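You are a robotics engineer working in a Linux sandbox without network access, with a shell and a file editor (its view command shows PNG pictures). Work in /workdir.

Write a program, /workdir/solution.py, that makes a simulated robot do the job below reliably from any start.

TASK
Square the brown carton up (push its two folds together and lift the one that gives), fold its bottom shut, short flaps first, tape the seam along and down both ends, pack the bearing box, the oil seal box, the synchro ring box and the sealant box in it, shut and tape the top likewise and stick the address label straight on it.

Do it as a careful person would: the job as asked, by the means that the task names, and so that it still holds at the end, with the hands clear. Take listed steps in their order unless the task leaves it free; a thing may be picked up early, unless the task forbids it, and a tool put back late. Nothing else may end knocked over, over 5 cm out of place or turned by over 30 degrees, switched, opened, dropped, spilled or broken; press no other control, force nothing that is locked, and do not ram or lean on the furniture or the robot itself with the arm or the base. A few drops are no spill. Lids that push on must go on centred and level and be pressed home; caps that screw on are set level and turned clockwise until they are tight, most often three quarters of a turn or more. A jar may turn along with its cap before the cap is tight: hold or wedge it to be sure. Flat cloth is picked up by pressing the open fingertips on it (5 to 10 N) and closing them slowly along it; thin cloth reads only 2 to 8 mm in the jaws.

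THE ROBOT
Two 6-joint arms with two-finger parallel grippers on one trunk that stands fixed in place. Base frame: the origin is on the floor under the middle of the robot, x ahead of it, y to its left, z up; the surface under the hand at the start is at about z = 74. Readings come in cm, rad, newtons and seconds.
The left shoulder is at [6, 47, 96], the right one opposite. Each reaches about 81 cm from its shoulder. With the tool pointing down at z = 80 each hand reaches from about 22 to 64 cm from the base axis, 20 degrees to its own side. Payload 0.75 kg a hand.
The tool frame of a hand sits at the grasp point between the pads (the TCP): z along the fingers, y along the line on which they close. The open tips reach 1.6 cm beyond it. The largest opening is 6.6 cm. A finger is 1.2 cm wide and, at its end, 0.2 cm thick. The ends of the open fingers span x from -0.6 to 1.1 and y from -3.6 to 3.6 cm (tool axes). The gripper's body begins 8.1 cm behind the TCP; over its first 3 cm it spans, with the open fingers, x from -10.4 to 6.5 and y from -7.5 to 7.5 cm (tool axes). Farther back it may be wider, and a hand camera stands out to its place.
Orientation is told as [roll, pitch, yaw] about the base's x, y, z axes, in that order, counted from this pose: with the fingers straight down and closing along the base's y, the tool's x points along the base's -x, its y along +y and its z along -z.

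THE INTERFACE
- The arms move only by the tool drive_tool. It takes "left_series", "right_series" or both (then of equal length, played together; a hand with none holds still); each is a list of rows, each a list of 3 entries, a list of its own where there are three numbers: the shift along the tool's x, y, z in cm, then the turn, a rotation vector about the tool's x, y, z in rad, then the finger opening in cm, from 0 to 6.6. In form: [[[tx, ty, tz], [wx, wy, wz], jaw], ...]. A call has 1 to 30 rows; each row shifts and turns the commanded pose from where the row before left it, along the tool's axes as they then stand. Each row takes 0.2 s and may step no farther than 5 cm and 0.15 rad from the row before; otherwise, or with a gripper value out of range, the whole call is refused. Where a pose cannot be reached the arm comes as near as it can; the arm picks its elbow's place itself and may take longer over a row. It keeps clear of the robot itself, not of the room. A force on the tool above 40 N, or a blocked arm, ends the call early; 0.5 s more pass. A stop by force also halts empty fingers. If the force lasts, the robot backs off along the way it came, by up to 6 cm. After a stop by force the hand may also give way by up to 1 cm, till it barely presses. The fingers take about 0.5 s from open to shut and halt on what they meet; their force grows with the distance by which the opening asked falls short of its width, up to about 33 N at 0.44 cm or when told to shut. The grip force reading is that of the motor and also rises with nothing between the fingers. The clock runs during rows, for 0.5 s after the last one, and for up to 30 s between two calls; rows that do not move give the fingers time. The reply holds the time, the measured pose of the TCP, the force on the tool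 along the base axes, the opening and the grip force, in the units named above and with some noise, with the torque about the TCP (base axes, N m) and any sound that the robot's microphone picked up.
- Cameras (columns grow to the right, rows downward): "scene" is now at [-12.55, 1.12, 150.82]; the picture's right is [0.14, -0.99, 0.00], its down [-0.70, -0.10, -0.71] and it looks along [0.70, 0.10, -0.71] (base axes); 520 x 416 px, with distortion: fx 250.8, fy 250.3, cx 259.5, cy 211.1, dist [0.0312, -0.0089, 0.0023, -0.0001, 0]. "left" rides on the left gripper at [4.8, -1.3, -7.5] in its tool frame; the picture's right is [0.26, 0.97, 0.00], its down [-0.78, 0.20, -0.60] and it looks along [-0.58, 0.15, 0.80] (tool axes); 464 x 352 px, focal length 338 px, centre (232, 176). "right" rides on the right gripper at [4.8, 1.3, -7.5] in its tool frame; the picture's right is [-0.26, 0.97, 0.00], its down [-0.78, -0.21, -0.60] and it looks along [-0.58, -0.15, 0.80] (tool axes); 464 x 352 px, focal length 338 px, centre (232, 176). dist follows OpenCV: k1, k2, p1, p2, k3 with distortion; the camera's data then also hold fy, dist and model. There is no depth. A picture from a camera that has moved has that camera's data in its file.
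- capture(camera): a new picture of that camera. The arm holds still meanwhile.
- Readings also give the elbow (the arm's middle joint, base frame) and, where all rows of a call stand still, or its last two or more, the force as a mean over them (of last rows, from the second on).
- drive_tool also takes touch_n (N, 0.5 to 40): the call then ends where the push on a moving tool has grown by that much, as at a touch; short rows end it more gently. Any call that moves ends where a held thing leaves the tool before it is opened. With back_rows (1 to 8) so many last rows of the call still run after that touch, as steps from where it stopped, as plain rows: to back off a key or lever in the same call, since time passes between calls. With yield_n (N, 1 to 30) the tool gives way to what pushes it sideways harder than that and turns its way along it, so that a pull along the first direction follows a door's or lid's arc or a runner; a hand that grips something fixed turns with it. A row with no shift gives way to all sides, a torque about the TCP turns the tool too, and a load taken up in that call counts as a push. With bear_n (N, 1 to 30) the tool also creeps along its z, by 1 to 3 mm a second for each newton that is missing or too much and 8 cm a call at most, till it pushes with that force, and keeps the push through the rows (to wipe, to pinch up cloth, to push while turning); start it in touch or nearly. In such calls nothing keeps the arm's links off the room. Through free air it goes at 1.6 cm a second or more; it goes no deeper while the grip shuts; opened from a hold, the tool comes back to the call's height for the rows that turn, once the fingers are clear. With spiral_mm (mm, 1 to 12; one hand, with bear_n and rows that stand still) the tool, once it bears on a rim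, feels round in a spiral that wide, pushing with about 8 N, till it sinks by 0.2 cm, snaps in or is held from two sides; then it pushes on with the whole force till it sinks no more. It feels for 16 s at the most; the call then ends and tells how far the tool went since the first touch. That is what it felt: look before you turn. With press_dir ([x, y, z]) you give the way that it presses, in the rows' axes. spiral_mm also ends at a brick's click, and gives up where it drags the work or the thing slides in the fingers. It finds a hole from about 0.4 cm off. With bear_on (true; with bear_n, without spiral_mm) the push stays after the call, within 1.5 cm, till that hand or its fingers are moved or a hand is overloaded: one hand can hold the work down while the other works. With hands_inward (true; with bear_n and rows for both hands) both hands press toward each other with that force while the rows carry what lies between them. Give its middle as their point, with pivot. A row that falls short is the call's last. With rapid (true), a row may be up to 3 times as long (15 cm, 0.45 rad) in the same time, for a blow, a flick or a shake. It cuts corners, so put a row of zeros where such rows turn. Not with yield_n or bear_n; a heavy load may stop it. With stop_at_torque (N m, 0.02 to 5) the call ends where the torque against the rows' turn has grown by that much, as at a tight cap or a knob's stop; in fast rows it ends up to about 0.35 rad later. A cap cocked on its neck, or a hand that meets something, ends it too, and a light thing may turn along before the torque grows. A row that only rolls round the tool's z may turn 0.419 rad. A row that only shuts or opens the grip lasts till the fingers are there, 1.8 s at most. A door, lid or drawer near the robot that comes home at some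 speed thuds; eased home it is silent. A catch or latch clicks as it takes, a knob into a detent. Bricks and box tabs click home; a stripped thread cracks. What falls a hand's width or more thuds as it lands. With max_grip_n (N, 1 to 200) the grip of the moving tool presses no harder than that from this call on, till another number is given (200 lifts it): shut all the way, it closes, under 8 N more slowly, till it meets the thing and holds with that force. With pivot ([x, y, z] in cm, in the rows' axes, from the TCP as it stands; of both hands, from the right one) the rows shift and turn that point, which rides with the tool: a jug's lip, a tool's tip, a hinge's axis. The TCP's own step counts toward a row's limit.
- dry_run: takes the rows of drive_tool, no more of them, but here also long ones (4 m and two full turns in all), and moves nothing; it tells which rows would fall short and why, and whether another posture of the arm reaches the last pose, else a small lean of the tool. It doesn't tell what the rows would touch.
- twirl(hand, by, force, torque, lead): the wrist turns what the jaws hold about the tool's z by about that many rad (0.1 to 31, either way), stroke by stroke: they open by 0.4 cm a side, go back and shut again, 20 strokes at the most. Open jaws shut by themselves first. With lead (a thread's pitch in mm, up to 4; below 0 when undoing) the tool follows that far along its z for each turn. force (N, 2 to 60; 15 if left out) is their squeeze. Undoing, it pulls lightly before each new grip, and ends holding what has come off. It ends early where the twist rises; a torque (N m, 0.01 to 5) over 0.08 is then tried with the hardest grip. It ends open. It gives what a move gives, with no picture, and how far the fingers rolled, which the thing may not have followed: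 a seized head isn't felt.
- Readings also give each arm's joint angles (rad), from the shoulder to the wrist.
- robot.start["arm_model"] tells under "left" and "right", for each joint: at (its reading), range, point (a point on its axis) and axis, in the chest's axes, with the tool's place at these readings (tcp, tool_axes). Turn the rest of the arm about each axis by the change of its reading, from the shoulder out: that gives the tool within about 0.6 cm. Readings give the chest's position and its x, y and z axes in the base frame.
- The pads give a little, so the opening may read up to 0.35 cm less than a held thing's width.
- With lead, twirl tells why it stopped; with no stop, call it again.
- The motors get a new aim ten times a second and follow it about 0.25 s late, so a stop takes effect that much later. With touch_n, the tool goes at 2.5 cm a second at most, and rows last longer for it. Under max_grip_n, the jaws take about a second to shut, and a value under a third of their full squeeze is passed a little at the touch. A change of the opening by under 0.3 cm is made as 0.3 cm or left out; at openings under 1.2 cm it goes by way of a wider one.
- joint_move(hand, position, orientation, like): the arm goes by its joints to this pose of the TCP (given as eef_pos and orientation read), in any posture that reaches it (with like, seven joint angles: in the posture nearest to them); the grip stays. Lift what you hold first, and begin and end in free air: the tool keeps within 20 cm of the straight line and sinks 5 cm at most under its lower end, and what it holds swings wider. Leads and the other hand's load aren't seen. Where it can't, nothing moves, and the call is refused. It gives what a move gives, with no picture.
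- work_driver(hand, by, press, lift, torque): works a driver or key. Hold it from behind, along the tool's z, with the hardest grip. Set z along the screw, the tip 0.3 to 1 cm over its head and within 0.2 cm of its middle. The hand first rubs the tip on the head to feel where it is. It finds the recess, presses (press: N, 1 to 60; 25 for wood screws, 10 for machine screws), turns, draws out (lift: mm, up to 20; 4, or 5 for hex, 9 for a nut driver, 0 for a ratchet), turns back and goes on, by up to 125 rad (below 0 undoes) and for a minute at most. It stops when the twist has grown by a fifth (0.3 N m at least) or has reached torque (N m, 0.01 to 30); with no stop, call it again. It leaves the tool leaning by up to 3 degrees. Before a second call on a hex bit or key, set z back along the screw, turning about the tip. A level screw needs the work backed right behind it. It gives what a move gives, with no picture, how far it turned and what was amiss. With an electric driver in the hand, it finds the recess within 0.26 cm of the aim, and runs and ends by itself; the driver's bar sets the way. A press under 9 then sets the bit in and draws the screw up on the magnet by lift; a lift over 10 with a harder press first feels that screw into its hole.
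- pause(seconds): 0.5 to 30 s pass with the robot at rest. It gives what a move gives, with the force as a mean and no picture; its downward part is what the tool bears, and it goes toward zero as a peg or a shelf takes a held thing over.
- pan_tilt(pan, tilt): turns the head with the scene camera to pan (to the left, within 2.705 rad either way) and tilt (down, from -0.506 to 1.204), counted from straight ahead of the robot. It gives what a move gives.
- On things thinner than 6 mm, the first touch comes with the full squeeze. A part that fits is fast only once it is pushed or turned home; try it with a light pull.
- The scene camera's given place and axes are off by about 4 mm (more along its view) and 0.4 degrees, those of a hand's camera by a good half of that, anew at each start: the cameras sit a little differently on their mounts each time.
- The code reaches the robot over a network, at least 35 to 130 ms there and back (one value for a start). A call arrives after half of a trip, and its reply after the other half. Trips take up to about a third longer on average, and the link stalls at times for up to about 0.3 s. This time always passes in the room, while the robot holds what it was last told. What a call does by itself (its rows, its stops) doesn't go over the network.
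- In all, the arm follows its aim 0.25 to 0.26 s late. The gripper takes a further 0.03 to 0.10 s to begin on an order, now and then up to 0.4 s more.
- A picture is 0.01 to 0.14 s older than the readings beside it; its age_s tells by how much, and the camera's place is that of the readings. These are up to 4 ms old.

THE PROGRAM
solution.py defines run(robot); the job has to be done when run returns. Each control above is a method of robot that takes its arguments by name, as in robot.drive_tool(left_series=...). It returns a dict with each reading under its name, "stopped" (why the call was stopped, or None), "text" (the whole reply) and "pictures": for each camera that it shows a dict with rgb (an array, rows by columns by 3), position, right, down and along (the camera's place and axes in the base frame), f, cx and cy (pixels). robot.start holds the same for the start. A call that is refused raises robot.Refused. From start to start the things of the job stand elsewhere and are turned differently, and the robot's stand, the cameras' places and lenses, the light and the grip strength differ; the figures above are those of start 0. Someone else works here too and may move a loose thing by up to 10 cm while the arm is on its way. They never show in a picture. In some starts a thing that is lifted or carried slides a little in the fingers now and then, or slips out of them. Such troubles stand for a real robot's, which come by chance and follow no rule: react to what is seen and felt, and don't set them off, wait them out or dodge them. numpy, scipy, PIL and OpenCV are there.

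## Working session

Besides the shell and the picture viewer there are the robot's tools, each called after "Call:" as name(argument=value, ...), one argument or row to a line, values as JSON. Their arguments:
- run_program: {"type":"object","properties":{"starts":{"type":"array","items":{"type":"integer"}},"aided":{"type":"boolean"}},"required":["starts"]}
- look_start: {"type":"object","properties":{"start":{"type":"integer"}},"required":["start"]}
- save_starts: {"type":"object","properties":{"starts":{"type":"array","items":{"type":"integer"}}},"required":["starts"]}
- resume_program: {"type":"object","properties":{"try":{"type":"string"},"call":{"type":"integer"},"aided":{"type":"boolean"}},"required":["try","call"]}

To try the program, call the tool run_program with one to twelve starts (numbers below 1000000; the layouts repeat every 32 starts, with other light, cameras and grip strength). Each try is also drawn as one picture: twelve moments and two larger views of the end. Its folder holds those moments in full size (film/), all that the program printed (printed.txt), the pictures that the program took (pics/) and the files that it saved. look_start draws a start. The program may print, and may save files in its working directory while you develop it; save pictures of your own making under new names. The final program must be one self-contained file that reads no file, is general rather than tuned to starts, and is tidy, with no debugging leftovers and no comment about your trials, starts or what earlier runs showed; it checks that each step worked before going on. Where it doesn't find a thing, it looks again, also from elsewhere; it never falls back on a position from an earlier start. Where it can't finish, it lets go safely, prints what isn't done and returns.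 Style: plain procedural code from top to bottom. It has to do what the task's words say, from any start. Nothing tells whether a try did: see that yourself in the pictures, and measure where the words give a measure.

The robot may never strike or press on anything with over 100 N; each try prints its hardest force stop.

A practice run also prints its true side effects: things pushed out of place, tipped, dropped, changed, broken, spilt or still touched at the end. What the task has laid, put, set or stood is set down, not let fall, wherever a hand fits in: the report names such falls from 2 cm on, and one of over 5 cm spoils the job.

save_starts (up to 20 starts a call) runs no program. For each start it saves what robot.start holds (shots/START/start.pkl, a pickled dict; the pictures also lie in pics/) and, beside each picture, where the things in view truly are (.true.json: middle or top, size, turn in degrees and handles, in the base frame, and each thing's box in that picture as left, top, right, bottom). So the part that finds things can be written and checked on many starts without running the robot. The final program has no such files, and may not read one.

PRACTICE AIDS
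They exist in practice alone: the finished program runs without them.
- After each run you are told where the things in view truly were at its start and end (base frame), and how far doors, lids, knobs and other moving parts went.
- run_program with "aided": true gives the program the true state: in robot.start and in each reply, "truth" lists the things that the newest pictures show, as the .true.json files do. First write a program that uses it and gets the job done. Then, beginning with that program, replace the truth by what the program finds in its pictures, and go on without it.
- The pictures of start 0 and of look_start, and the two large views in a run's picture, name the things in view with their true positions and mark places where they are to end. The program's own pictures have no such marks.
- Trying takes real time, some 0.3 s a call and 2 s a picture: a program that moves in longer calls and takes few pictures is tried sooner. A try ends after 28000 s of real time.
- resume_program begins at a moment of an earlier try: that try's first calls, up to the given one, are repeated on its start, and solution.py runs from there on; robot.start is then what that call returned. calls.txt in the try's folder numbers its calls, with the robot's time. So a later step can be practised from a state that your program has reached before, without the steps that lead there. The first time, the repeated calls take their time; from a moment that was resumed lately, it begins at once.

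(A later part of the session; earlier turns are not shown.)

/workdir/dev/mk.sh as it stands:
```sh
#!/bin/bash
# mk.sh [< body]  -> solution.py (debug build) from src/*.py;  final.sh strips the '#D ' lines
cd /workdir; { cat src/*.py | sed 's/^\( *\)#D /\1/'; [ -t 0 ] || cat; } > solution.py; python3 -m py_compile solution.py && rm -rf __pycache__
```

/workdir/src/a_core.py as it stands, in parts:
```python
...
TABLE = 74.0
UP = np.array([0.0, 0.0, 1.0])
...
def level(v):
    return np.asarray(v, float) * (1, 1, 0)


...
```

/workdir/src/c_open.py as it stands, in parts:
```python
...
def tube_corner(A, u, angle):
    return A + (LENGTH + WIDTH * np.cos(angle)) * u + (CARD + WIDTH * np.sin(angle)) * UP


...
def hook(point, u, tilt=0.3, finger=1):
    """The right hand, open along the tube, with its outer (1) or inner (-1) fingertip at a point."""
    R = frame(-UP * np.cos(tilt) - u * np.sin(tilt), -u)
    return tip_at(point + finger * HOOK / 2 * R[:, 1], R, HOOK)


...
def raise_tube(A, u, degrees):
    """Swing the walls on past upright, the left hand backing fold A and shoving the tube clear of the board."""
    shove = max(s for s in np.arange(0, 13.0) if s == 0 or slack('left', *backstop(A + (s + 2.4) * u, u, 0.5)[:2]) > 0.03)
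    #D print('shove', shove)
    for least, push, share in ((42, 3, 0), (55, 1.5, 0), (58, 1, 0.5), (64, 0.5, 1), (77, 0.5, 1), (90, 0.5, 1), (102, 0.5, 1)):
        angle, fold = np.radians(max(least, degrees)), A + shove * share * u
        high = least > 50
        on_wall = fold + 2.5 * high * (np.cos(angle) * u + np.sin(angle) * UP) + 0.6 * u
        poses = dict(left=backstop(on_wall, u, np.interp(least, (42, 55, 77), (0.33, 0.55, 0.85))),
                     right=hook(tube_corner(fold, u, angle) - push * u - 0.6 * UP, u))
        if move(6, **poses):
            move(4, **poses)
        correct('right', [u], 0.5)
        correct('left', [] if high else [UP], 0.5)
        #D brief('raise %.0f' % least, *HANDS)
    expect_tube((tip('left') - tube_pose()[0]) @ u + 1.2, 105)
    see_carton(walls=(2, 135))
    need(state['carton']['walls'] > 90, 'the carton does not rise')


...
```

```bash
cd /workdir && python3 - <<'E'
s=open('src/c_open.py').read()
s=s.replace("right=hook(tube_corner(fold, u, angle) - push * u - 0.6 * UP, u))","right=hook(tube_corner(level(fold) + TABLE * UP, u, angle) - push * u - 0.6 * UP, u))")
open('src/c_open.py','w').write(s)
E
dev/mk.sh <<E
LAST=2
E
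cat > dev/o.sh <<'E'
#!/bin/bash
# o.sh run start [grep -v pattern]: compact out.txt
for s in "${@:2}"; do echo "== $s"; sed -E 's/ +/ /g; s/\[ /[/g; s/ \]/]/g; s/drive_tool stopped in //; s/the force on the tool passed its limit at//; s/\(the readings.*//; s/Not done:.*//' /workdir/runs/$(printf %03d $1)_start$s/out.txt | grep -Ev "${X:-zzzz}" | grep -E "${G:-.}" | cut -c1-${W:-150}; done
E
chmod +x dev/o.sh
```

```text
(no output)
```

Call:
run_program(
  starts=[0,1,3,20,9,12],
  aided=true,
)

```text
start 0: the program ran to its end; ended at 414 s after 365 calls; force stops 4, the hardest at 40 N; side effects: none; picture: runs/085_start0/film.png
truly, at the start (base frame, cm): bearing box middle [50.3, 20.5, 76.0], turned 23.0 degrees; brown carton inside top [40.3, -7.1, 81.8], turned -66.0 degrees; oil seal box middle [41.1, 17.6, 75.9], turned 14.0 degrees; synchro ring box middle [45.7, 33.7, 76.4], turned 16.0 degrees; sealant box middle [36.8, 30.1, 76.3], turned 111.0 degrees; address label middle [64.8, 17.3, 81.5], turned -101.0 degrees; order board middle [43.0, 26.9, 74.4], turned 19.0 degrees; brown carton left bottom flap middle [35.2, -5.6, 74.8], turned to 0.0 degrees (shut 90.0, open 0.0); brown carton front bottom flap middle [36.3, -8.9, 74.2], turned to 0.0 degrees (shut 90.0, open 0.0); brown carton left wall middle [42.9, -2.0, 74.8], turned to 2.0 degrees (shut 90.0, open 0.0); brown carton back bottom flap middle [42.5, -22.6, 75.1], turned to 0.0 degrees (shut 90.0, open 0.0); label feeder middle [67.3, 16.8, 77.7], turned -101.0 degrees; brown carton left top flap middle [50.6, 1.5, 74.8], turned to 0.0 degrees (shut 90.0, open 0.0); brown carton front top flap middle [52.5, -1.6, 74.2], turned to 0.0 degrees (shut 90.0, open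 0.0); brown carton back wall middle [50.6, -18.9, 75.1], turned to 178.0 degrees (shut 90.0, open 0.0); brown carton back top flap middle [58.6, -15.2, 75.1], turned to 0.0 degrees (shut 90.0, open 0.0)
truly, at the end (base frame, cm): bearing box middle [50.3, 20.5, 76.0], turned 23.0 degrees; brown carton inside top [41.6, -3.9, 81.8], turned -72.0 degrees; oil seal box middle [41.1, 17.6, 75.9], turned 14.0 degrees; synchro ring box middle [45.7, 33.7, 76.4], turned 16.0 degrees; sealant box middle [36.8, 30.1, 76.3], turned 111.0 degrees; address label middle [64.8, 17.3, 81.5], turned -101.0 degrees; brown carton left wall middle [44.8, 0.8, 74.8], turned to 2.0 degrees (shut 90.0, open 0.0); brown carton left bottom flap middle [36.7, -1.8, 74.8], turned to 0.1 degrees (shut 90.0, open 0.0); brown carton left top flap middle [52.9, 3.4, 74.8], turned to 0.2 degrees (shut 90.0, open 0.0); brown carton right wall middle [51.5, -20.2, 74.4], turned to 2.0 degrees (shut 90.0, open 0.0); brown carton back wall middle [50.5, -16.8, 75.1], turned to 178.0 degrees (shut 90.0, open 0.0); brown carton front bottom flap middle [37.4, -5.3, 74.2], turned to 0.1 degrees (shut 90.0, open 0.0); brown carton right top flap middle [59.6, -17.6, 74.4], turned to -0.1 degrees (shut 90.0, open 0.0); brown carton back bottom flap middle [42.0, -19.5, 75.1], turned to 0.5 degrees (shut 90.0, open 0.0); brown carton back top flap middle [58.9, -14.1, 75.1], turned to 0.5 degrees (shut 90.0, open 0.0); red tape gun middle [50.2, -44.9, 76.9], turned -4.0 degrees
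truly, parts that move: brown carton left bottom flap turns from 90 (shut) to 0 (open) degrees: 0 at the start, 0 to 0.1 on the way, 0.1 at the end; brown carton front bottom flap turns from 90 (shut) to 0 (open) degrees: 0 at the start, 0 to 0.4 on the way, 0.1 at the end; brown carton left wall turns from 90 (shut) to 0 (open) degrees: 2 at the start, 2 to 9.9 on the way, 2 at the end; brown carton back bottom flap turns from 90 (shut) to 0 (open) degrees: 0 at the start, 0 to 0.5 on the way, 0.5 at the end; brown carton left top flap turns from 90 (shut) to 0 (open) degrees: 0 at the start, 0 to 0.2 on the way, 0.2 at the end; brown carton front top flap turns from 90 (shut) to 0 (open) degrees: 0 at the start, 0 to 0.4 on the way, 0.1 at the end; brown carton back wall turns from 90 (shut) to 0 (open) degrees: 178 at the start, 170.2 to 178 on the way, 178 at the end; brown carton back top flap turns from 90 (shut) to 0 (open) degrees: 0 at the start, 0 to 0.5 on the way, 0.5 at the end
Stopped, as the folds do not part. Not done: squaring the carton up, standing it bottom up, shutting and taping its bottom, turning it over, opening its top, packing the bearing box, packing the oil s

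start 1: the program ran to its end; ended at 433 s after 368 calls; force stops 0; side effects: none; picture: runs/085_start1/film.png
truly, at the start (base frame, cm): bearing box middle [42.1, 18.5, 76.0], turned -5.0 degrees; brown carton inside top [37.8, -8.2, 81.8], turned -75.0 degrees; oil seal box middle [32.6, 20.3, 75.9], turned -14.0 degrees; synchro ring box middle [44.2, 32.3, 76.4], turned -12.0 degrees; sealant box middle [34.7, 33.3, 76.3], turned 83.0 degrees; address label middle [58.0, 22.0, 81.5], turned -86.0 degrees; brown carton left bottom flap middle [33.0, -5.9, 74.8], turned to 0.0 degrees (shut 90.0, open 0.0); brown carton front bottom flap middle [33.6, -9.3, 74.2], turned to 0.0 degrees (shut 90.0, open 0.0); brown carton left wall middle [41.2, -3.6, 74.8], turned to 2.0 degrees (shut 90.0, open 0.0); brown carton left top flap middle [49.4, -1.4, 74.8], turned to 0.0 degrees (shut 90.0, open 0.0); brown carton front top flap middle [50.7, -4.7, 74.2], turned to 0.0 degrees (shut 90.0, open 0.0); order board middle [38.7, 27.6, 74.4], turned -9.0 degrees; brown carton back bottom flap middle [37.5, -23.8, 75.1], turned to 0.0 degrees (shut 90.0, open 0.0); brown carton back wall middle [46.1, -21.5, 75.1], turned to 178.0 degrees (shut 90.0, open 0.0); label feeder middle [60.6, 22.1, 77.7], turned -86.0 degrees; brown carton back top flap middle [54.7, -19.1, 75.1], turned to 0.0 degrees (shut 90.0, open 0.0)
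truly, at the end (base frame, cm): bearing box middle [42.1, 18.5, 76.0], turned -5.0 degrees; brown carton inside top [42.5, -3.3, 81.8], turned -76.0 degrees; oil seal box middle [32.6, 20.3, 75.9], turned -14.0 degrees; synchro ring box middle [44.2, 32.3, 76.4], turned -12.0 degrees; sealant box middle [34.7, 33.3, 76.3], turned 83.0 degrees; address label middle [58.0, 22.0, 81.5], turned -86.0 degrees; brown carton left wall middle [46.0, 1.2, 74.8], turned to 2.0 degrees (shut 90.0, open 0.0); brown carton left bottom flap middle [37.8, -0.8, 74.8], turned to 0.2 degrees (shut 90.0, open 0.0); brown carton right wall middle [51.3, -20.2, 74.4], turned to 2.0 degrees (shut 90.0, open 0.0); brown carton left top flap middle [54.3, 3.2, 74.8], turned to 0.0 degrees (shut 90.0, open 0.0); brown carton back wall middle [50.4, -16.8, 75.1], turned to 178.0 degrees (shut 90.0, open 0.0); brown carton front bottom flap middle [38.2, -4.3, 74.2], turned to 0.0 degrees (shut 90.0, open 0.0); red tape gun middle [45.9, -41.1, 76.9], turned 0.0 degrees; brown carton right top flap middle [59.5, -18.2, 74.4], turned to -0.1 degrees (shut 90.0, open 0.0); brown carton back bottom flap middle [41.8, -18.9, 75.1], turned to 0.4 degrees (shut 90.0, open 0.0); brown carton back top flap middle [59.1, -14.7, 75.1], turned to 0.3 degrees (shut 90.0, open 0.0)
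truly, parts that move: brown carton left bottom flap turns from 90 (shut) to 0 (open) degrees: 0 at the start, 0 to 0.2 on the way, 0.2 at the end; brown carton front bottom flap turns from 90 (shut) to 0 (open) degrees: 0 at the start, 0 to 0.1 on the way, 0 at the end; brown carton left wall turns from 90 (shut) to 0 (open) degrees: 2 at the start, 2 to 13.1 on the way, 2 at the end; brown carton left top flap turns from 90 (shut) to 0 (open) degrees: 0 at the start, 0 to 0 on the way, 0 at the end; brown carton front top flap turns from 90 (shut) to 0 (open) degrees: 0 at the start, 0 to 0.5 on the way, 0.3 at the end; brown carton back bottom flap turns from 90 (shut) to 0 (open) degrees: 0 at the start, 0 to 0.4 on the way, 0.4 at the end; brown carton back wall turns from 90 (shut) to 0 (open) degrees: 178 at the start, 166.9 to 178 on the way, 178 at the end; brown carton back top flap turns from 90 (shut) to 0 (open) degrees: 0 at the start, 0 to 0.3 on the way, 0.3 at the end
Stopped, as the folds do not part. Not done: squaring the carton up, standing it bottom up, shutting and taping its bottom, turning it over, opening its top, packing the bearing box, packing the oil s

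start 3: the program ran to its end; ended at 105 s after 82 calls; force stops 1, the hardest at 40 N; side effects: none; picture: runs/085_start3/film.png
truly, at the start (base frame, cm): brown carton middle [37.2, -10.2, 74.2], turned -68.0 degrees; bearing box middle [52.1, 23.1, 76.0], turned 70.0 degrees; brown carton inside top [33.1, -11.9, 81.8], turned -68.0 degrees; oil seal box middle [48.0, 14.4, 75.9], turned 61.0 degrees; synchro ring box middle [39.3, 28.7, 76.4], turned 63.0 degrees; sealant box middle [35.9, 19.7, 76.3], turned 158.0 degrees; address label middle [64.0, 16.6, 81.5], turned -85.0 degrees; order board middle [42.4, 22.1, 74.4], turned 66.0 degrees; brown carton left bottom flap middle [28.0, -10.2, 74.8], turned to 0.0 degrees (shut 90.0, open 0.0); brown carton left wall middle [35.8, -7.0, 74.8], turned to 2.0 degrees (shut 90.0, open 0.0); brown carton front bottom flap middle [29.0, -13.6, 74.2], turned to 0.0 degrees (shut 90.0, open 0.0); brown carton left top flap middle [43.7, -3.7, 74.8], turned to 0.0 degrees (shut 90.0, open 0.0); brown carton front top flap middle [45.4, -6.8, 74.2], turned to 0.0 degrees (shut 90.0, open 0.0); brown carton back bottom flap middle [34.7, -27.5, 75.1], turned to 0.0 degrees (shut 90.0, open 0.0); brown carton back wall middle [42.9, -24.1, 75.1], turned to 178.0 degrees (shut 90.0, open 0.0); brown carton back top flap middle [51.1, -20.7, 75.1], turned to 0.0 degrees (shut 90.0, open 0.0)
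truly, at the end (base frame, cm): brown carton middle [34.3, -13.5, 86.6], turned -68.0 degrees; bearing box middle [52.1, 23.1, 76.0], turned 70.0 degrees; brown carton inside top [41.4, -10.6, 91.1], turned -68.0 degrees; oil seal box middle [48.0, 14.4, 75.9], turned 61.0 degrees; synchro ring box middle [39.3, 28.7, 76.4], turned 63.0 degrees; sealant box middle [35.9, 19.7, 76.3], turned 158.0 degrees; address label middle [64.0, 16.6, 81.5], turned -85.0 degrees; brown carton right bottom flap middle [45.8, -21.2, 95.1], turned to 0.0 degrees (shut 90.0, open 0.0); red tape gun middle [43.4, -49.4, 76.9], turned -4.0 degrees; brown carton front bottom flap middle [34.4, -13.5, 95.5], turned to 0.4 degrees (shut 90.0, open 0.0); brown carton right wall middle [45.8, -21.2, 86.6], turned to 87.5 degrees (shut 90.0, open 0.0); needle bearing middle [54.0, 61.0, 76.2], turned -13.0 degrees
truly, parts that move: brown carton left bottom flap turns from 90 (shut) to 0 (open) degrees: 0 at the start, 0 to 0 on the way, 0 at the end; brown carton left wall turns from 90 (shut) to 0 (open) degrees: 2 at the start, 2 to 135.1 on the way, 87.5 at the end; brown carton front bottom flap turns from 90 (shut) to 0 (open) degrees: 0 at the start, 0 to 0.4 on the way, 0.4 at the end; brown carton left top flap turns from 90 (shut) to 0 (open) degrees: 0 at the start, 0 to 0 on the way, -0 at the end; brown carton front top flap turns from 90 (shut) to 0 (open) degrees: 0 at the start, 0 to 1.4 on the way, 1 at the end; brown carton back bottom flap turns from 90 (shut) to 0 (open) degrees: 0 at the start, -5.4 to 3.2 on the way, 1.2 at the end; brown carton back wall turns from 90 (shut) to 0 (open) degrees: 178 at the start, 45 to 178 on the way, 92.5 at the end; brown carton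 back top flap turns from 90 (shut) to 0 (open) degrees: 0 at the start, 0 to 0.8 on the way, 0.8 at the end
Stopped, as the carton is nowhere to be seen. Not done: standing it bottom up, shutting and taping its bottom, turning it over, opening its top, packing the bearing box, packing the oil seal box, pack

start 20: the program ran to its end; ended at 25 s after 22 calls; force stops 0; side effects: none; picture: runs/085_start20/film.png
truly, at the start (base frame, cm): brown carton middle [41.9, -12.1, 74.2], turned -113.0 degrees; bearing box middle [32.0, 12.1, 76.0], turned -87.0 degrees; brown carton inside top [37.8, -10.3, 81.8], turned -113.0 degrees; oil seal box middle [32.6, 21.6, 75.9], turned -96.0 degrees; synchro ring box middle [46.0, 11.8, 76.4], turned -94.0 degrees; sealant box middle [45.8, 21.4, 76.3], turned 1.0 degrees; address label middle [61.2, 11.9, 81.5], turned -83.0 degrees; order board middle [40.7, 16.7, 74.4], turned -91.0 degrees; brown carton front bottom flap middle [33.7, -8.6, 74.2], turned to 0.0 degrees (shut 90.0, open 0.0); brown carton left bottom flap middle [35.5, -5.5, 74.8], turned to 0.0 degrees (shut 90.0, open 0.0); brown carton left wall middle [43.3, -8.8, 74.8], turned to 2.0 degrees (shut 90.0, open 0.0); brown carton back bottom flap middle [28.0, -22.5, 75.1], turned to 0.0 degrees (shut 90.0, open 0.0); brown carton back wall middle [36.2, -25.9, 75.1], turned to 178.0 degrees (shut 90.0, open 0.0); brown carton left top flap middle [51.1, -12.1, 74.8], turned to 0.0 degrees (shut 90.0, open 0.0); brown carton front top flap middle [50.1, -15.5, 74.2], turned to 0.0 degrees (shut 90.0, open 0.0); brown carton back top flap middle [44.4, -29.3, 75.1], turned to 0.0 degrees (shut 90.0, open 0.0)
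truly, at the end (base frame, cm): bearing box middle [32.0, 12.1, 76.0], turned -87.0 degrees; brown carton inside top [41.3, -7.6, 81.8], turned -113.0 degrees; oil seal box middle [32.6, 21.6, 75.9], turned -96.0 degrees; synchro ring box middle [46.0, 11.8, 76.4], turned -94.0 degrees; sealant box middle [45.8, 21.4, 76.3], turned 1.0 degrees; address label middle [61.2, 11.9, 81.5], turned -83.0 degrees; brown carton back wall middle [39.6, -23.2, 75.1], turned to 178.0 degrees (shut 90.0, open 0.0); brown carton back top flap middle [47.8, -26.6, 75.1], turned to 0.0 degrees (shut 90.0, open 0.0); brown carton back bottom flap middle [31.4, -19.7, 75.1], turned to 0.0 degrees (shut 90.0, open 0.0); brown carton left wall middle [46.7, -6.1, 74.8], turned to 2.0 degrees (shut 90.0, open 0.0); brown carton front top flap middle [53.6, -12.8, 74.2], turned to 0.1 degrees (shut 90.0, open 0.0); brown carton front bottom flap middle [37.2, -5.9, 74.2], turned to 0.1 degrees (shut 90.0, open 0.0); brown carton left top flap middle [54.6, -9.4, 74.8], turned to 0.0 degrees (shut 90.0, open 0.0); brown carton left bottom flap middle [38.9, -2.8, 74.8], turned to 0.0 degrees (shut 90.0, open 0.0); carton leaflet middle [73.4, -19.6, 87.3], turned -92.0 degrees; red tape gun middle [44.1, -46.5, 76.9], turned -6.0 degrees
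truly, parts that move: brown carton front bottom flap turns from 90 (shut) to 0 (open) degrees: 0 at the start, 0 to 0.1 on the way, 0.1 at the end; brown carton left bottom flap turns from 90 (shut) to 0 (open) degrees: 0 at the start, 0 to 0 on the way, 0 at the end; brown carton left wall turns from 90 (shut) to 0 (open) degrees: 2 at the start, 2 to 2 on the way, 2 at the end; brown carton back bottom flap turns from 90 (shut) to 0 (open) degrees: 0 at the start, 0 to 0 on the way, 0 at the end; brown carton back wall turns from 90 (shut) to 0 (open) degrees: 178 at the start, 178 to 178 on the way, 178 at the end; brown carton left top flap turns from 90 (shut) to 0 (open) degrees: 0 at the start, 0 to 0 on the way, 0 at the end; brown carton front top flap turns from 90 (shut) to 0 (open) degrees: 0 at the start, 0 to 0.1 on the way, 0.1 at the end; brown carton back top flap turns from 90 (shut) to 0 (open) degrees: 0 at the start, 0 to 0 on the way, 0 at the end
Stopped, as the left arm does not reach [51.  3. 81.]. Not done: squaring the carton up, standing it bottom up, shutting and taping its bottom, turning it over, opening its top, packing the bearing bo

start 9: the program ran to its end; ended at 114 s after 91 calls; force stops 1, the hardest at 48 N; side effects: none; picture: runs/085_start9/film.png
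truly, at the start (base frame, cm): brown carton middle [42.5, -27.5, 74.2], turned -90.0 degrees; bearing box middle [33.2, 12.7, 76.0], turned -178.0 degrees; brown carton inside top [38.0, -27.5, 81.8], turned -90.0 degrees; oil seal box middle [42.8, 12.0, 75.9], turned 173.0 degrees; synchro ring box middle [32.6, -1.3, 76.4], turned 175.0 degrees; sealant box middle [42.2, -1.2, 76.3], turned -90.0 degrees; address label middle [63.4, -7.0, 81.5], turned -90.0 degrees; brown carton left bottom flap middle [34.0, -24.0, 74.8], turned to 0.0 degrees (shut 90.0, open 0.0); brown carton front bottom flap middle [33.6, -27.5, 74.2], turned to 0.0 degrees (shut 90.0, open 0.0); brown carton left wall middle [42.5, -24.0, 74.8], turned to 2.0 degrees (shut 90.0, open 0.0); brown carton back bottom flap middle [33.6, -42.5, 75.1], turned to 0.0 degrees (shut 90.0, open 0.0); brown carton back wall middle [42.5, -42.5, 75.1], turned to 178.0 degrees (shut 90.0, open 0.0); brown carton left top flap middle [51.0, -24.0, 74.8], turned to 0.0 degrees (shut 90.0, open 0.0); order board middle [37.6, 4.0, 74.4], turned 178.0 degrees; brown carton front top flap middle [51.4, -27.5, 74.2], turned to 0.0 degrees (shut 90.0, open 0.0); brown carton back top flap middle [51.4, -42.5, 75.1], turned to 0.0 degrees (shut 90.0, open 0.0)
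truly, at the end (base frame, cm): brown carton middle [37.6, -12.8, 86.6], turned -172.0 degrees; bearing box middle [33.2, 12.9, 76.0], turned -178.0 degrees; brown carton inside top [38.6, -20.4, 91.1], turned -172.0 degrees; oil seal box middle [42.8, 12.2, 75.9], turned 173.0 degrees; synchro ring box middle [30.6, -0.6, 76.4], turned 172.0 degrees; sealant box middle [42.2, -1.0, 76.3], turned -90.0 degrees; address label middle [63.4, -7.0, 81.5], turned -90.0 degrees; brown carton back bottom flap middle [40.5, -27.8, 95.5], turned to 1.2 degrees (shut 90.0, open 0.0); brown carton left bottom flap middle [50.1, -18.8, 95.1], turned to 0.6 degrees (shut 90.0, open 0.0); brown carton back wall middle [40.5, -27.9, 86.6], turned to 87.0 degrees (shut 90.0, open 0.0); brown carton right bottom flap middle [28.0, -21.8, 95.1], turned to -0.0 degrees (shut 90.0, open 0.0); brown carton front bottom flap middle [37.6, -12.8, 95.5], turned to 1.2 degrees (shut 90.0, open 0.0); brown carton left wall middle [50.1, -18.8, 86.6], turned to 93.0 degrees (shut 90.0, open 0.0); brown carton right wall middle [28.0, -21.9, 86.6], turned to 93.0 degrees (shut 90.0, open 0.0); brown carton back top flap middle [40.5, -27.8, 77.8], turned to 1.3 degrees (shut 90.0, open 0.0); brown carton left top flap middle [50.1, -18.8, 78.2], turned to -0.0 degrees (shut 90.0, open 0.0)
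truly, parts that move: brown carton left bottom flap turns from 90 (shut) to 0 (open) degrees: 0 at the start, 0 to 0.6 on the way, 0.6 at the end; brown carton front bottom flap turns from 90 (shut) to 0 (open) degrees: 0 at the start, 0 to 1.3 on the way, 1.2 at the end; brown carton left wall turns from 90 (shut) to 0 (open) degrees: 2 at the start, 2 to 135.1 on the way, 93 at the end; brown carton back bottom flap turns from 90 (shut) to 0 (open) degrees: 0 at the start, -3.4 to 2.3 on the way, 1.2 at the end; brown carton back wall turns from 90 (shut) to 0 (open) degrees: 178 at the start, 45 to 178 on the way, 87 at the end; brown carton left top flap turns from 90 (shut) to 0 (open) degrees: 0 at the start, 0 to 0 on the way, -0 at the end; brown carton front top flap turns from 90 (shut) to 0 (open) degrees: 0 at the start, 0 to 0.8 on the way, 0.8 at the end; brown carton back top flap turns from 90 (shut) to 0 (open) degrees: 0 at the start, 0 to 1.4 on the way, 1.3 at the end
ENDED EARLY as asked

start 12: the program ran to its end; ended at 11 s after 11 calls; force stops 0; side effects: none; picture: runs/085_start12/film.png
truly, at the start (base frame, cm): bearing box middle [32.1, 9.9, 76.0], turned -84.0 degrees; brown carton inside top [43.3, -14.3, 81.8], turned -98.0 degrees; oil seal box middle [32.1, 19.5, 75.9], turned -93.0 degrees; synchro ring box middle [46.1, 10.3, 76.4], turned -91.0 degrees; sealant box middle [45.3, 19.9, 76.3], turned 4.0 degrees; address label middle [61.7, 11.3, 81.5], turned -91.0 degrees; brown carton back bottom flap middle [36.8, -28.6, 75.1], turned to 0.0 degrees (shut 90.0, open 0.0); brown carton front bottom flap middle [38.9, -13.7, 74.2], turned to 0.0 degrees (shut 90.0, open 0.0); brown carton left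 bottom flap middle [39.8, -10.3, 74.8], turned to 0.0 degrees (shut 90.0, open 0.0); brown carton back wall middle [45.6, -29.8, 75.1], turned to 178.0 degrees (shut 90.0, open 0.0); brown carton left wall middle [48.2, -11.5, 74.8], turned to 2.0 degrees (shut 90.0, open 0.0); brown carton back top flap middle [54.4, -31.1, 75.1], turned to 0.0 degrees (shut 90.0, open 0.0); brown carton front top flap middle [56.5, -16.2, 74.2], turned to 0.0 degrees (shut 90.0, open 0.0); brown carton left top flap middle [56.6, -12.7, 74.8], turned to 0.0 degrees (shut 90.0, open 0.0); order board middle [40.5, 14.9, 74.4], turned -88.0 degrees; red tape gun middle [44.4, -49.7, 76.9], turned -9.0 degrees
truly, at the end (base frame, cm): bearing box middle [32.1, 9.9, 76.0], turned -84.0 degrees; brown carton inside top [43.3, -14.3, 81.8], turned -98.0 degrees; oil seal box middle [32.1, 19.5, 75.9], turned -93.0 degrees; synchro ring box middle [46.1, 10.3, 76.4], turned -91.0 degrees; sealant box middle [45.3, 19.9, 76.3], turned 4.0 degrees; address label middle [61.7, 11.3, 81.5], turned -91.0 degrees; red tape gun middle [44.4, -49.7, 76.9], turned -9.0 degrees; brown carton back bottom flap middle [36.8, -28.6, 75.1], turned to 0.0 degrees (shut 90.0, open 0.0); needle bearing middle [54.0, 56.0, 76.2], turned -13.0 degrees; brown carton back wall middle [45.6, -29.8, 75.1], turned to 178.0 degrees (shut 90.0, open 0.0)
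truly, parts that move: brown carton back bottom flap turns from 90 (shut) to 0 (open) degrees: 0 at the start, 0 to 0 on the way, 0 at the end; brown carton front bottom flap turns from 90 (shut) to 0 (open) degrees: 0 at the start, 0 to 0 on the way, 0 at the end; brown carton left bottom flap turns from 90 (shut) to 0 (open) degrees: 0 at the start, 0 to 0 on the way, 0 at the end; brown carton back wall turns from 90 (shut) to 0 (open) degrees: 178 at the start, 178 to 178 on the way, 178 at the end; brown carton left wall turns from 90 (shut) to 0 (open) degrees: 2 at the start, 2 to 2 on the way, 2 at the end; brown carton back top flap turns from 90 (shut) to 0 (open) degrees: 0 at the start, 0 to 0 on the way, 0 at the end; brown carton front top flap turns from 90 (shut) to 0 (open) degrees: 0 at the start, 0 to 0 on the way, 0 at the end; brown carton left top flap turns from 90 (shut) to 0 (open) degrees: 0 at the start, 0 to 0 on the way, 0 at the end
Stopped, as the left arm does not reach [47. -2. 81.]. Not done: squaring the carton up, standing it bottom up, shutting and taping its bottom, turning it over, opening its top, packing the bearing bo
```

```bash
cd /workdir && for s in 0 1; do dev/o.sh 85 $s | sed -E 's/ c \[[^]]*\]//' | grep -v SAW | head -28; done; dev/o.sh 85 3 9; dev/o.sh 85 20 12 | cut -c1-200
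```

```text
== 0
MARK 0 finding the things call 0 t 0 cpu 1
gun [56.91 -45.21 76.9] label [64.81 17.36 81.5] board [43.07 26.95 74.] 19.0
MARK 1 squaring the carton up call 8 t 5 cpu 3
room [(2.0, 0.0, array([0., 0.])), (1.9, -3.5, array([0., 0.])), (1.9, 3.5, array([0., 0.]))]
 touch -0.5 0.57
#29 STOP row 3 (left hand):  40 N 
#30 lift 1.0 span 36.33 yaw -66 up 3/0 th 2 
#31 lift 2.5 span 36.30 yaw -66 up 5/-0 th 2 
#32 lift 4.5 span 36.25 yaw -66 up 8/0 th 2 
#33 lift 7.5 span 36.22 yaw -67 up 13/-0 th 2 
 touch 0.12 0.47
#44 lift 1.0 span 36.39 yaw -67 up -1/0 th 2 
#45 lift 2.5 span 36.41 yaw -67 up 1/0 th 2 
#46 lift 4.5 span 36.40 yaw -68 up 4/-0 th 2 
#47 lift 7.5 span 36.44 yaw -68 up 9/-0 th 2 
 touch -0.32 0.97
#59 lift 1.0 span 36.43 yaw -69 up -1/0 th 2 
#60 lift 2.5 span 36.43 yaw -68 up 1/-0 th 2 
#61 lift 4.5 span 36.46 yaw -69 up 4/-0 th 2 
#62 lift 7.5 span 36.50 yaw -69 up 9/0 th 2 
 touch -0.25 0.69
#74 lift 1.0 span 36.30 yaw -68 up 0/0 th 2 
#75 lift 2.5 span 36.25 yaw -68 up 3/-0 th 2 
#76 lift 4.5 span 36.19 yaw -69 up 5/-0 th 2 
#77 lift 7.5 span 36.20 yaw -69 up 10/-0 th 2 
 touch -0.31 0.36
#89 lift 1.0 span 36.33 yaw -69 up 0/-0 th 2 
== 1
MARK 0 finding the things call 0 t 0 cpu 1
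gun [52.75 -41. 76.9] label [58.08 22.01 81.5] board [38.8 27.74 74.] -9.0
MARK 1 squaring the carton up call 8 t 5 cpu 3
room [(1.5, 0.0, array([0. , 4.5])), (1.3, -3.5, array([-5.5, 0.])), (1.4, 3.5, array([0. , 3.5]))]
#18 dragged by [0. 4.5 0.] yaw -76 up 0/0 th 2 r [46.3 -10.4 75.1]
#18 r tip [46.3 -10.4 75.1] miss [1.7 -1.7 0.8] [-0. -1. -2.] trim [0.1 0. 0.2] F [-6. -14. 18.] gap 5.1 q [0.7 0.9 1.1 -0. 1.1 0.5]
room [(1.6, 0.0, array([0. , 0.5])), (1.5, -3.5, array([0. , 1.5])), (1.9, 3.5, array([0., 0.]))]
 touch -0.54 0.98
#43 lift 1.0 span 37.09 yaw -76 up 1/-0 th 2 
#44 lift 2.5 span 37.09 yaw -76 up 1/0 th 2 
#45 lift 4.5 span 37.05 yaw -76 up 4/-0 th 2 
#46 lift 7.5 span 37.01 yaw -76 up 9/0 th 2 
 touch -0.49 0.82
#57 lift 1.0 span 37.06 yaw -75 up 0/0 th 4 
#58 lift 2.5 span 37.07 yaw -76 up 0/0 th 4 
#59 lift 4.5 span 36.89 yaw -76 up 0/-0 th 12 
#60 lift 7.5 span 36.80 yaw -76 up 5/0 th 12 
 touch -0.52 1.2
#73 lift 1.0 span 37.10 yaw -76 up 1/-0 th 2 
#74 lift 2.5 span 37.11 yaw -76 up 1/0 th 2 
#75 lift 4.5 span 37.07 yaw -76 up 4/-0 th 2 
#76 lift 7.5 span 37.06 yaw -76 up 9/0 th 2 
 touch -0.57 0.97
#87 lift 1.0 span 37.07 yaw -75 up 0/-0 th 3 
#88 lift 2.5 span 37.05 yaw -76 up 0/-0 th 4 
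#89 lift 4.5 span 36.95 yaw -76 up 1/-0 th 9 
#90 lift 7.5 span 36.91 yaw -76 up 6/-0 th 10 
== 3
MARK 0 finding the things call 0 t 0 cpu 1
#5 SAW [40.4 -17.2] yaw -68 share 0.44 | c [40.1 -17.2 74.7] yaw -68 up -0/0 th 2 
gun [50.22 -49.63 76.9] label [63.96 16.59 81.5] board [42.51 22.17 74.] 66.0
MARK 1 squaring the carton up call 8 t 5 cpu 3
#9 SAW [40.4 -17.2] yaw -68 share 0.43 walls 2 | c [40.1 -17.2 74.7] yaw -68 up -0/0 th 2 
room [(2.0, 0.0, array([0., 0.])), (1.9, -3.5, array([0., 0.])), (1.9, 3.5, array([0., 0.]))]
#14 SAW [40. -17.2] yaw -67 share 0.39 | c [40. -17.2 74.6] yaw -68 up 0/0 th 2 
 touch -0.73 0.74
#33 lift 1.0 span 37.25 c [40.1 -17.3 75.1] yaw -69 up -2/0 th 5 
#34 lift 2.5 span 37.19 c [40.1 -17.3 76.] yaw -69 up -2/0 th 11 
#35 lift 4.5 span 36.97 c [39.9 -17.1 76.9] yaw -69 up -2/0 th 18 
#36 lift 7.5 span 36.29 c [39.7 -16.6 78.4] yaw -69 up -2/-0 th 31 
shove 12.0
#37 raise 42 c [39.5 -16.2 79.1] yaw -69 up -2/-0 th 38 l [33.6 0.5 74.2] r [45. -29.6 83.8]
#38 STOP row 3 (left hand):  40 N 
#39 raise 55 c [40. -15.3 80.5] yaw -70 up -2/-0 th 52 l [33.9 -0.2 74.4] r [44.8 -27.8 86.3]
#40 raise 58 c [42.2 -20.7 82.2] yaw -70 up -7/0 th 65 l [36.5 -6.5 76.4] r [46.6 -32.3 87.6]
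#41 raise 64 c [44. -25.6 82.6] yaw -70 up -8/-0 th 72 l [38.6 -12.1 76.3] r [48.1 -36.6 88.5]
#42 raise 77 c [43.4 -24.3 82.7] yaw -69 up -5/-0 th 82 l [38. -12.7 75.6] r [47.3 -33.9 89.6]
#43 raise 90 c [42.3 -21.5 81.8] yaw -69 up -0/-0 th 98 l [37.4 -12. 76.4] r [45.2 -28.7 89.9]
#44 raise 102 c [41.7 -20. 81.4] yaw -69 up 0/0 th 111 l [37.5 -11.5 76.8] r [44. -25.5 89.1]
#45 SAW [41.1 -18.8] yaw -69 share 0.39 walls 104 | c [41.7 -20. 81.4] yaw -69 up -0/0 th 111 
#46 pressed c [41.3 -19.7 80.8] yaw -69 up -1/0 th 123 l [37.6 -11.3 76.8] r [43.1 -23.8 87.4]
#49 over 133 c [40.1 -16.9 79.6] yaw -70 up 0/-0 th 135 r [41.2 -19.3 85.5]
#50 over 136 c [40.2 -16.6 79.6] yaw -70 up 0/0 th 135 r [41.4 -18.9 85.5]
#52 free c [42.6 -24.4 81.9] yaw -70 up -0/0 th 88 
#53 SAW [42.6 -24.3] yaw -69 share 0.45 walls 89 | c [42.6 -24.4 81.9] yaw -70 up -0/0 th 88 
MARK 2 standing it bottom up call 53 t 66 cpu 6
#54 SAW [42.7 -24.4] yaw -69 share 0.44 walls 87 | c [42.6 -24.4 81.9] yaw -70 up -0/0 th 88 
REFUSED joint_move it found no way there; nothing moved
REFUSED joint_move it found no way there; nothing moved
#61 SAW [42.7 -24.3] yaw -69 share 0.46 | c [42.6 -24.4 81.9] yaw -70 up -0/0 th 88 
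#64 pinch r tip [34.5 -27.9 90.] miss [0.2 0.1 0.9] [1. -1. 0.] trim [0.2 0.4 0.2] F [-5. -5. 10.] gap 0.45 q [0.9 0.1 2.8 -2.6 1.2 1.5]
#65 OUT OF REACH ['right hand out of reach, approached as far as the arm can: row 20 (row 20: the arm is stretched; short by 1.4 cm and 0.052 rad)']
#69 down c [41.6 -10.8 86.6] yaw -68 up -0/-90 th 88 bB3 r [49. -9.3 95.8]
#71 OUT OF REACH ['right hand out of reach, approached as far as the arm can: row 2 (row 2: the arm is stretched; short by 2.0 cm and 0.0 rad)']
#72 SAW [51.4 -4.9] yaw 3 share 0.26 walls 106 | c [41.6 -10.9 86.6] yaw -68 up -0/-90 th 88 
#76 SAW [46.5 -5.2] yaw 1 share 0.21 walls 75 | c [41.5 -10.9 86.6] yaw -67 up -0/-90 th 88 
#78 SAW [44.2 -5.6] yaw 6 share 0.19 walls 93 | c [41.5 -10.9 86.6] yaw -67 up -0/-90 th 88 
#80 SAW [47.9 -5.4] yaw 2 share 0.20 walls 88 | c [41.5 -10.9 86.6] yaw -67 up -0/-90 th 88 
Stopped, as the carton is nowhere to be seen. 
== 9
MARK 0 finding the things call 0 t 0 cpu 1
#5 SAW [43. -35.2] yaw -91 share 0.46 | c [42.5 -35. 74.6] yaw -90 up 0/0 th 2 
gun [52.12 -64.94 76.9] label [63.87 -6.94 81.5] board [37.81 4.04 74.] -2.0
MARK 1 squaring the carton up call 8 t 6 cpu 3
#9 SAW [43. -35.2] yaw -91 share 0.46 walls 2 | c [42.5 -35. 74.6] yaw -90 up 0/0 th 2 
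room [(0.4, 0.0, array([-7. , 4.5])), (1.0, -3.5, array([-6., 4.])), (-0.4, 3.5, array([1.5, 12.]))]
#18 dragged by [-6. 4. 0.] c [37.3 -30.6 74.6] yaw -89 up 0/0 th 2 r [37.6 -30.9 75.3]
#18 r tip [37.6 -30.9 75.3] miss [1.5 -0.4 0.8] [1. -2. -2.] trim [0.2 0.2 0.2] F [10. -1. 16.] gap 4.96 q [0.5 0.4 2.1 -0. 0.6 0.5]
#20 SAW [36.2 -30.6] yaw -87 share 0.43 | c [36.2 -30.4 74.6] yaw -88 up 0/0 th 2 
room [(1.2, 0.0, array([0., 0.])), (1.4, -3.5, array([1. , -0.5])), (-0.0, 3.5, array([-0.5, 0.5]))]
#28 dragged by [1. -0.5 0.] c [37.8 -30.2 74.6] yaw -87 up 0/0 th 2 r [38. -30.4 75.3]
#28 r tip [38. -30.4 75.3] miss [-0.3 1.2 0.8] [1. -1. 2.] trim [0.2 0. 0.1] F [-14. -1. 26.] gap 5.05 q [0.5 0.4 2.1 0. 0.6 0.4]
#30 SAW [38.2 -31.2] yaw -88 share 0.43 | c [37.8 -31. 74.6] yaw -88 up 0/0 th 2 
room [(0.7, 0.0, array([-1.5, 0.5])), (1.4, -3.5, array([0., 0.])), (-0.0, 3.5, array([-2.5, 1.]))]
#34 SAW [38.3 -31.3] yaw -88 share 0.40 | c [37.8 -31. 74.6] yaw -88 up 0/0 th 2 
#46 STOP row 1 (right hand):  48 N 
#48 OUT OF REACH ['left hand out of reach, approached as far as the arm can: row 3 (row 3: joint 2 at its end (1 is at the shoulder); short by 0.3 cm 
 touch -0.39 0.91
#54 OUT OF REACH ['left hand out of reach, approached as far as the arm can: row 1 (row 1: joint 2 at its end (1 is at the shoulder); short by 0.5 cm 
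#55 lift 1.0 span 35.88 c [38.9 -28.2 75.] yaw -92 up 1/-0 th 2 
#56 lift 2.5 span 35.69 c [39.4 -27.5 75.7] yaw -92 up 3/-0 th 2 
#57 lift 4.5 span 35.20 c [39.5 -27.1 76.8] yaw -92 up 0/-0 th 19 
#58 lift 7.5 span 34.46 c [39.5 -26.5 78.3] yaw -93 up -0/-0 th 32 
shove 2.0
#59 raise 42 c [39.4 -26.1 78.9] yaw -93 up 0/0 th 37 l [36.6 -9.9 75.1] r [35.2 -40.3 84.2]
#60 raise 55 c [39.1 -25.5 80.1] yaw -94 up -0/-0 th 49 l [36.1 -10.1 75.1] r [34.9 -38.6 86.5]
#61 raise 58 c [38.4 -26.3 80.4] yaw -91 up 0/-0 th 54 l [34.5 -11.8 75.6] r [34.9 -39.1 87.3]
#62 raise 64 c [38.4 -27.1 80.8] yaw -90 up -0/0 th 59 l [34.1 -13.8 76.6] r [35. -39.4 88.]
#63 raise 77 c [38.4 -25.7 81.5] yaw -90 up 0/0 th 72 l [34.1 -13.3 76.2] r [35.1 -36.5 89.4]
#64 raise 90 c [38.3 -23.6 81.9] yaw -90 up -0/0 th 91 l [33.8 -12.7 76.2] r [35. -32.1 90.3]
#65 raise 102 c [37.4 -22.2 81.5] yaw -88 up 0/1 th 111 l [31.7 -13.1 76.1] r [34.2 -28.2 89.4]
#66 SAW [37.6 -22.7] yaw -88 share 0.35 walls 116 | c [37.4 -22.2 81.5] yaw -88 up -0/1 th 111 
#67 pressed c [36.8 -23.2 80.4] yaw -85 up -3/-0 th 135 l [31.3 -13.2 76.1] r [34. -26.9 86.]
#70 over 133 c [37.1 -21.3 79.6] yaw -85 up 0/0 th 135 r [34.3 -24.6 85.6]
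#71 over 136 c [37.3 -20.8 79.6] yaw -85 up 0/-0 th 135 r [34.6 -24.1 85.6]
#73 free c [37.1 -27.5 81.9] yaw -85 up -0/-0 th 91 
#74 SAW [37.2 -26.8] yaw -85 share 0.39 walls 86 | c [37.1 -27.5 81.9] yaw -85 up -0/-0 th 91 
MARK 2 standing it bottom up call 74 t 90 cpu 9
#75 SAW [37.2 -26.6] yaw -85 share 0.40 walls 84 | c [37.1 -27.5 81.9] yaw -85 up -0/-0 th 91 
#78 SAW [37.2 -26.7] yaw -85 share 0.45 | c [37.1 -27.5 81.9] yaw -85 up -0/-0 th 91 
#81 pinch r tip [28.3 -28. 89.6] miss [0.1 0.1 0.6] [2. -1. 0.] trim [0. 0.1 0.1] F [-3. -2. 11.] gap 0.61 q [1.5 0.2 2.8 -1.7 1.3 1.4]
#88 down c [39. -20.4 86.6] yaw -172 up -0/-90 th 93 r [41.4 -27.7 95.8]
#91 SAW [39.2 -20.3] yaw 8 share 0.42 walls 93 | c [39.1 -20.3 86.6] yaw -172 up -0/-90 th 93 
ENDED EARLY as asked
== 20
MARK 0 finding the things call 0 t 0 cpu 1
#5 SAW [39.3 -18.9] yaw -113 share 0.41 | c [39.1 -19. 74.7] yaw -113 up 0/-0 th 2 
gun [51.09 -47.08 76.9] label [61.41 11.98 81.5] board [40.97 16.72 74.] 89.0
MARK 1 squaring the carton up call 8 t 5 cpu 3
#9 SAW [39.3 -18.9] yaw -113 share 0.42 walls 2 | c [39.1 -19. 74.7] yaw -113 up 0/-0 th 2 
room [(1.5, 0.0, array([3., 2.])), (1.4, -3.5, array([3., 2.])), (1.2, 3.5, array([0.5, 2.]))]
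#18 dragged by [3. 2. 0.] c [42.7 -16. 74.6] yaw -113 up 0/0 th 2 r [43. -16. 75.3]
#18 r tip [43. -16. 75.3] miss [-0.3 0.2 0.8] [0. -0. 1.] trim [-0. 0.1 0.2] F [-12. -9. 19.] gap 4.9 q [0.7 0.7 1.5 0. 0.9 1.1]
#20 SAW [42.7 -16.2] yaw -113 share 0.42 | c [42.5 -16.3 74.6] yaw -113 up 0/0 th 2 
room [(1.6, 0.0, array([-0.5, -0.5])), (1.5, -3.5, array([-0.5, -0.5])), (1.4, 3.5, array([-2.5, -0.5]))]
Stopped, as the left arm does not reach [51. 3. 81.]. 
== 12
MARK 0 finding the things call 0 t 0 cpu 1
#5 SAW [46.9 -22.5] yaw -98 share 0.46 | c [46.6 -22.4 74.7] yaw -98 up 0/0 th 2 
gun [51.24 -50.77 76.9] label [61.83 11.31 81.5] board [40.61 14.91 74.] -88.0
MARK 1 squaring the carton up call 8 t 5 cpu 2
#9 SAW [47.1 -22.5] yaw -99 share 0.47 walls 2 | c [46.6 -22.4 74.7] yaw -98 up 0/0 th 2 
room [(1.5, 0.0, array([-2., 1.])), (1.9, -3.5, array([0., 0.])), (1.3, 3.5, array([-2., 5.]))]
Stopped, as the left arm does not reach [47. -2. 81.]. 
```

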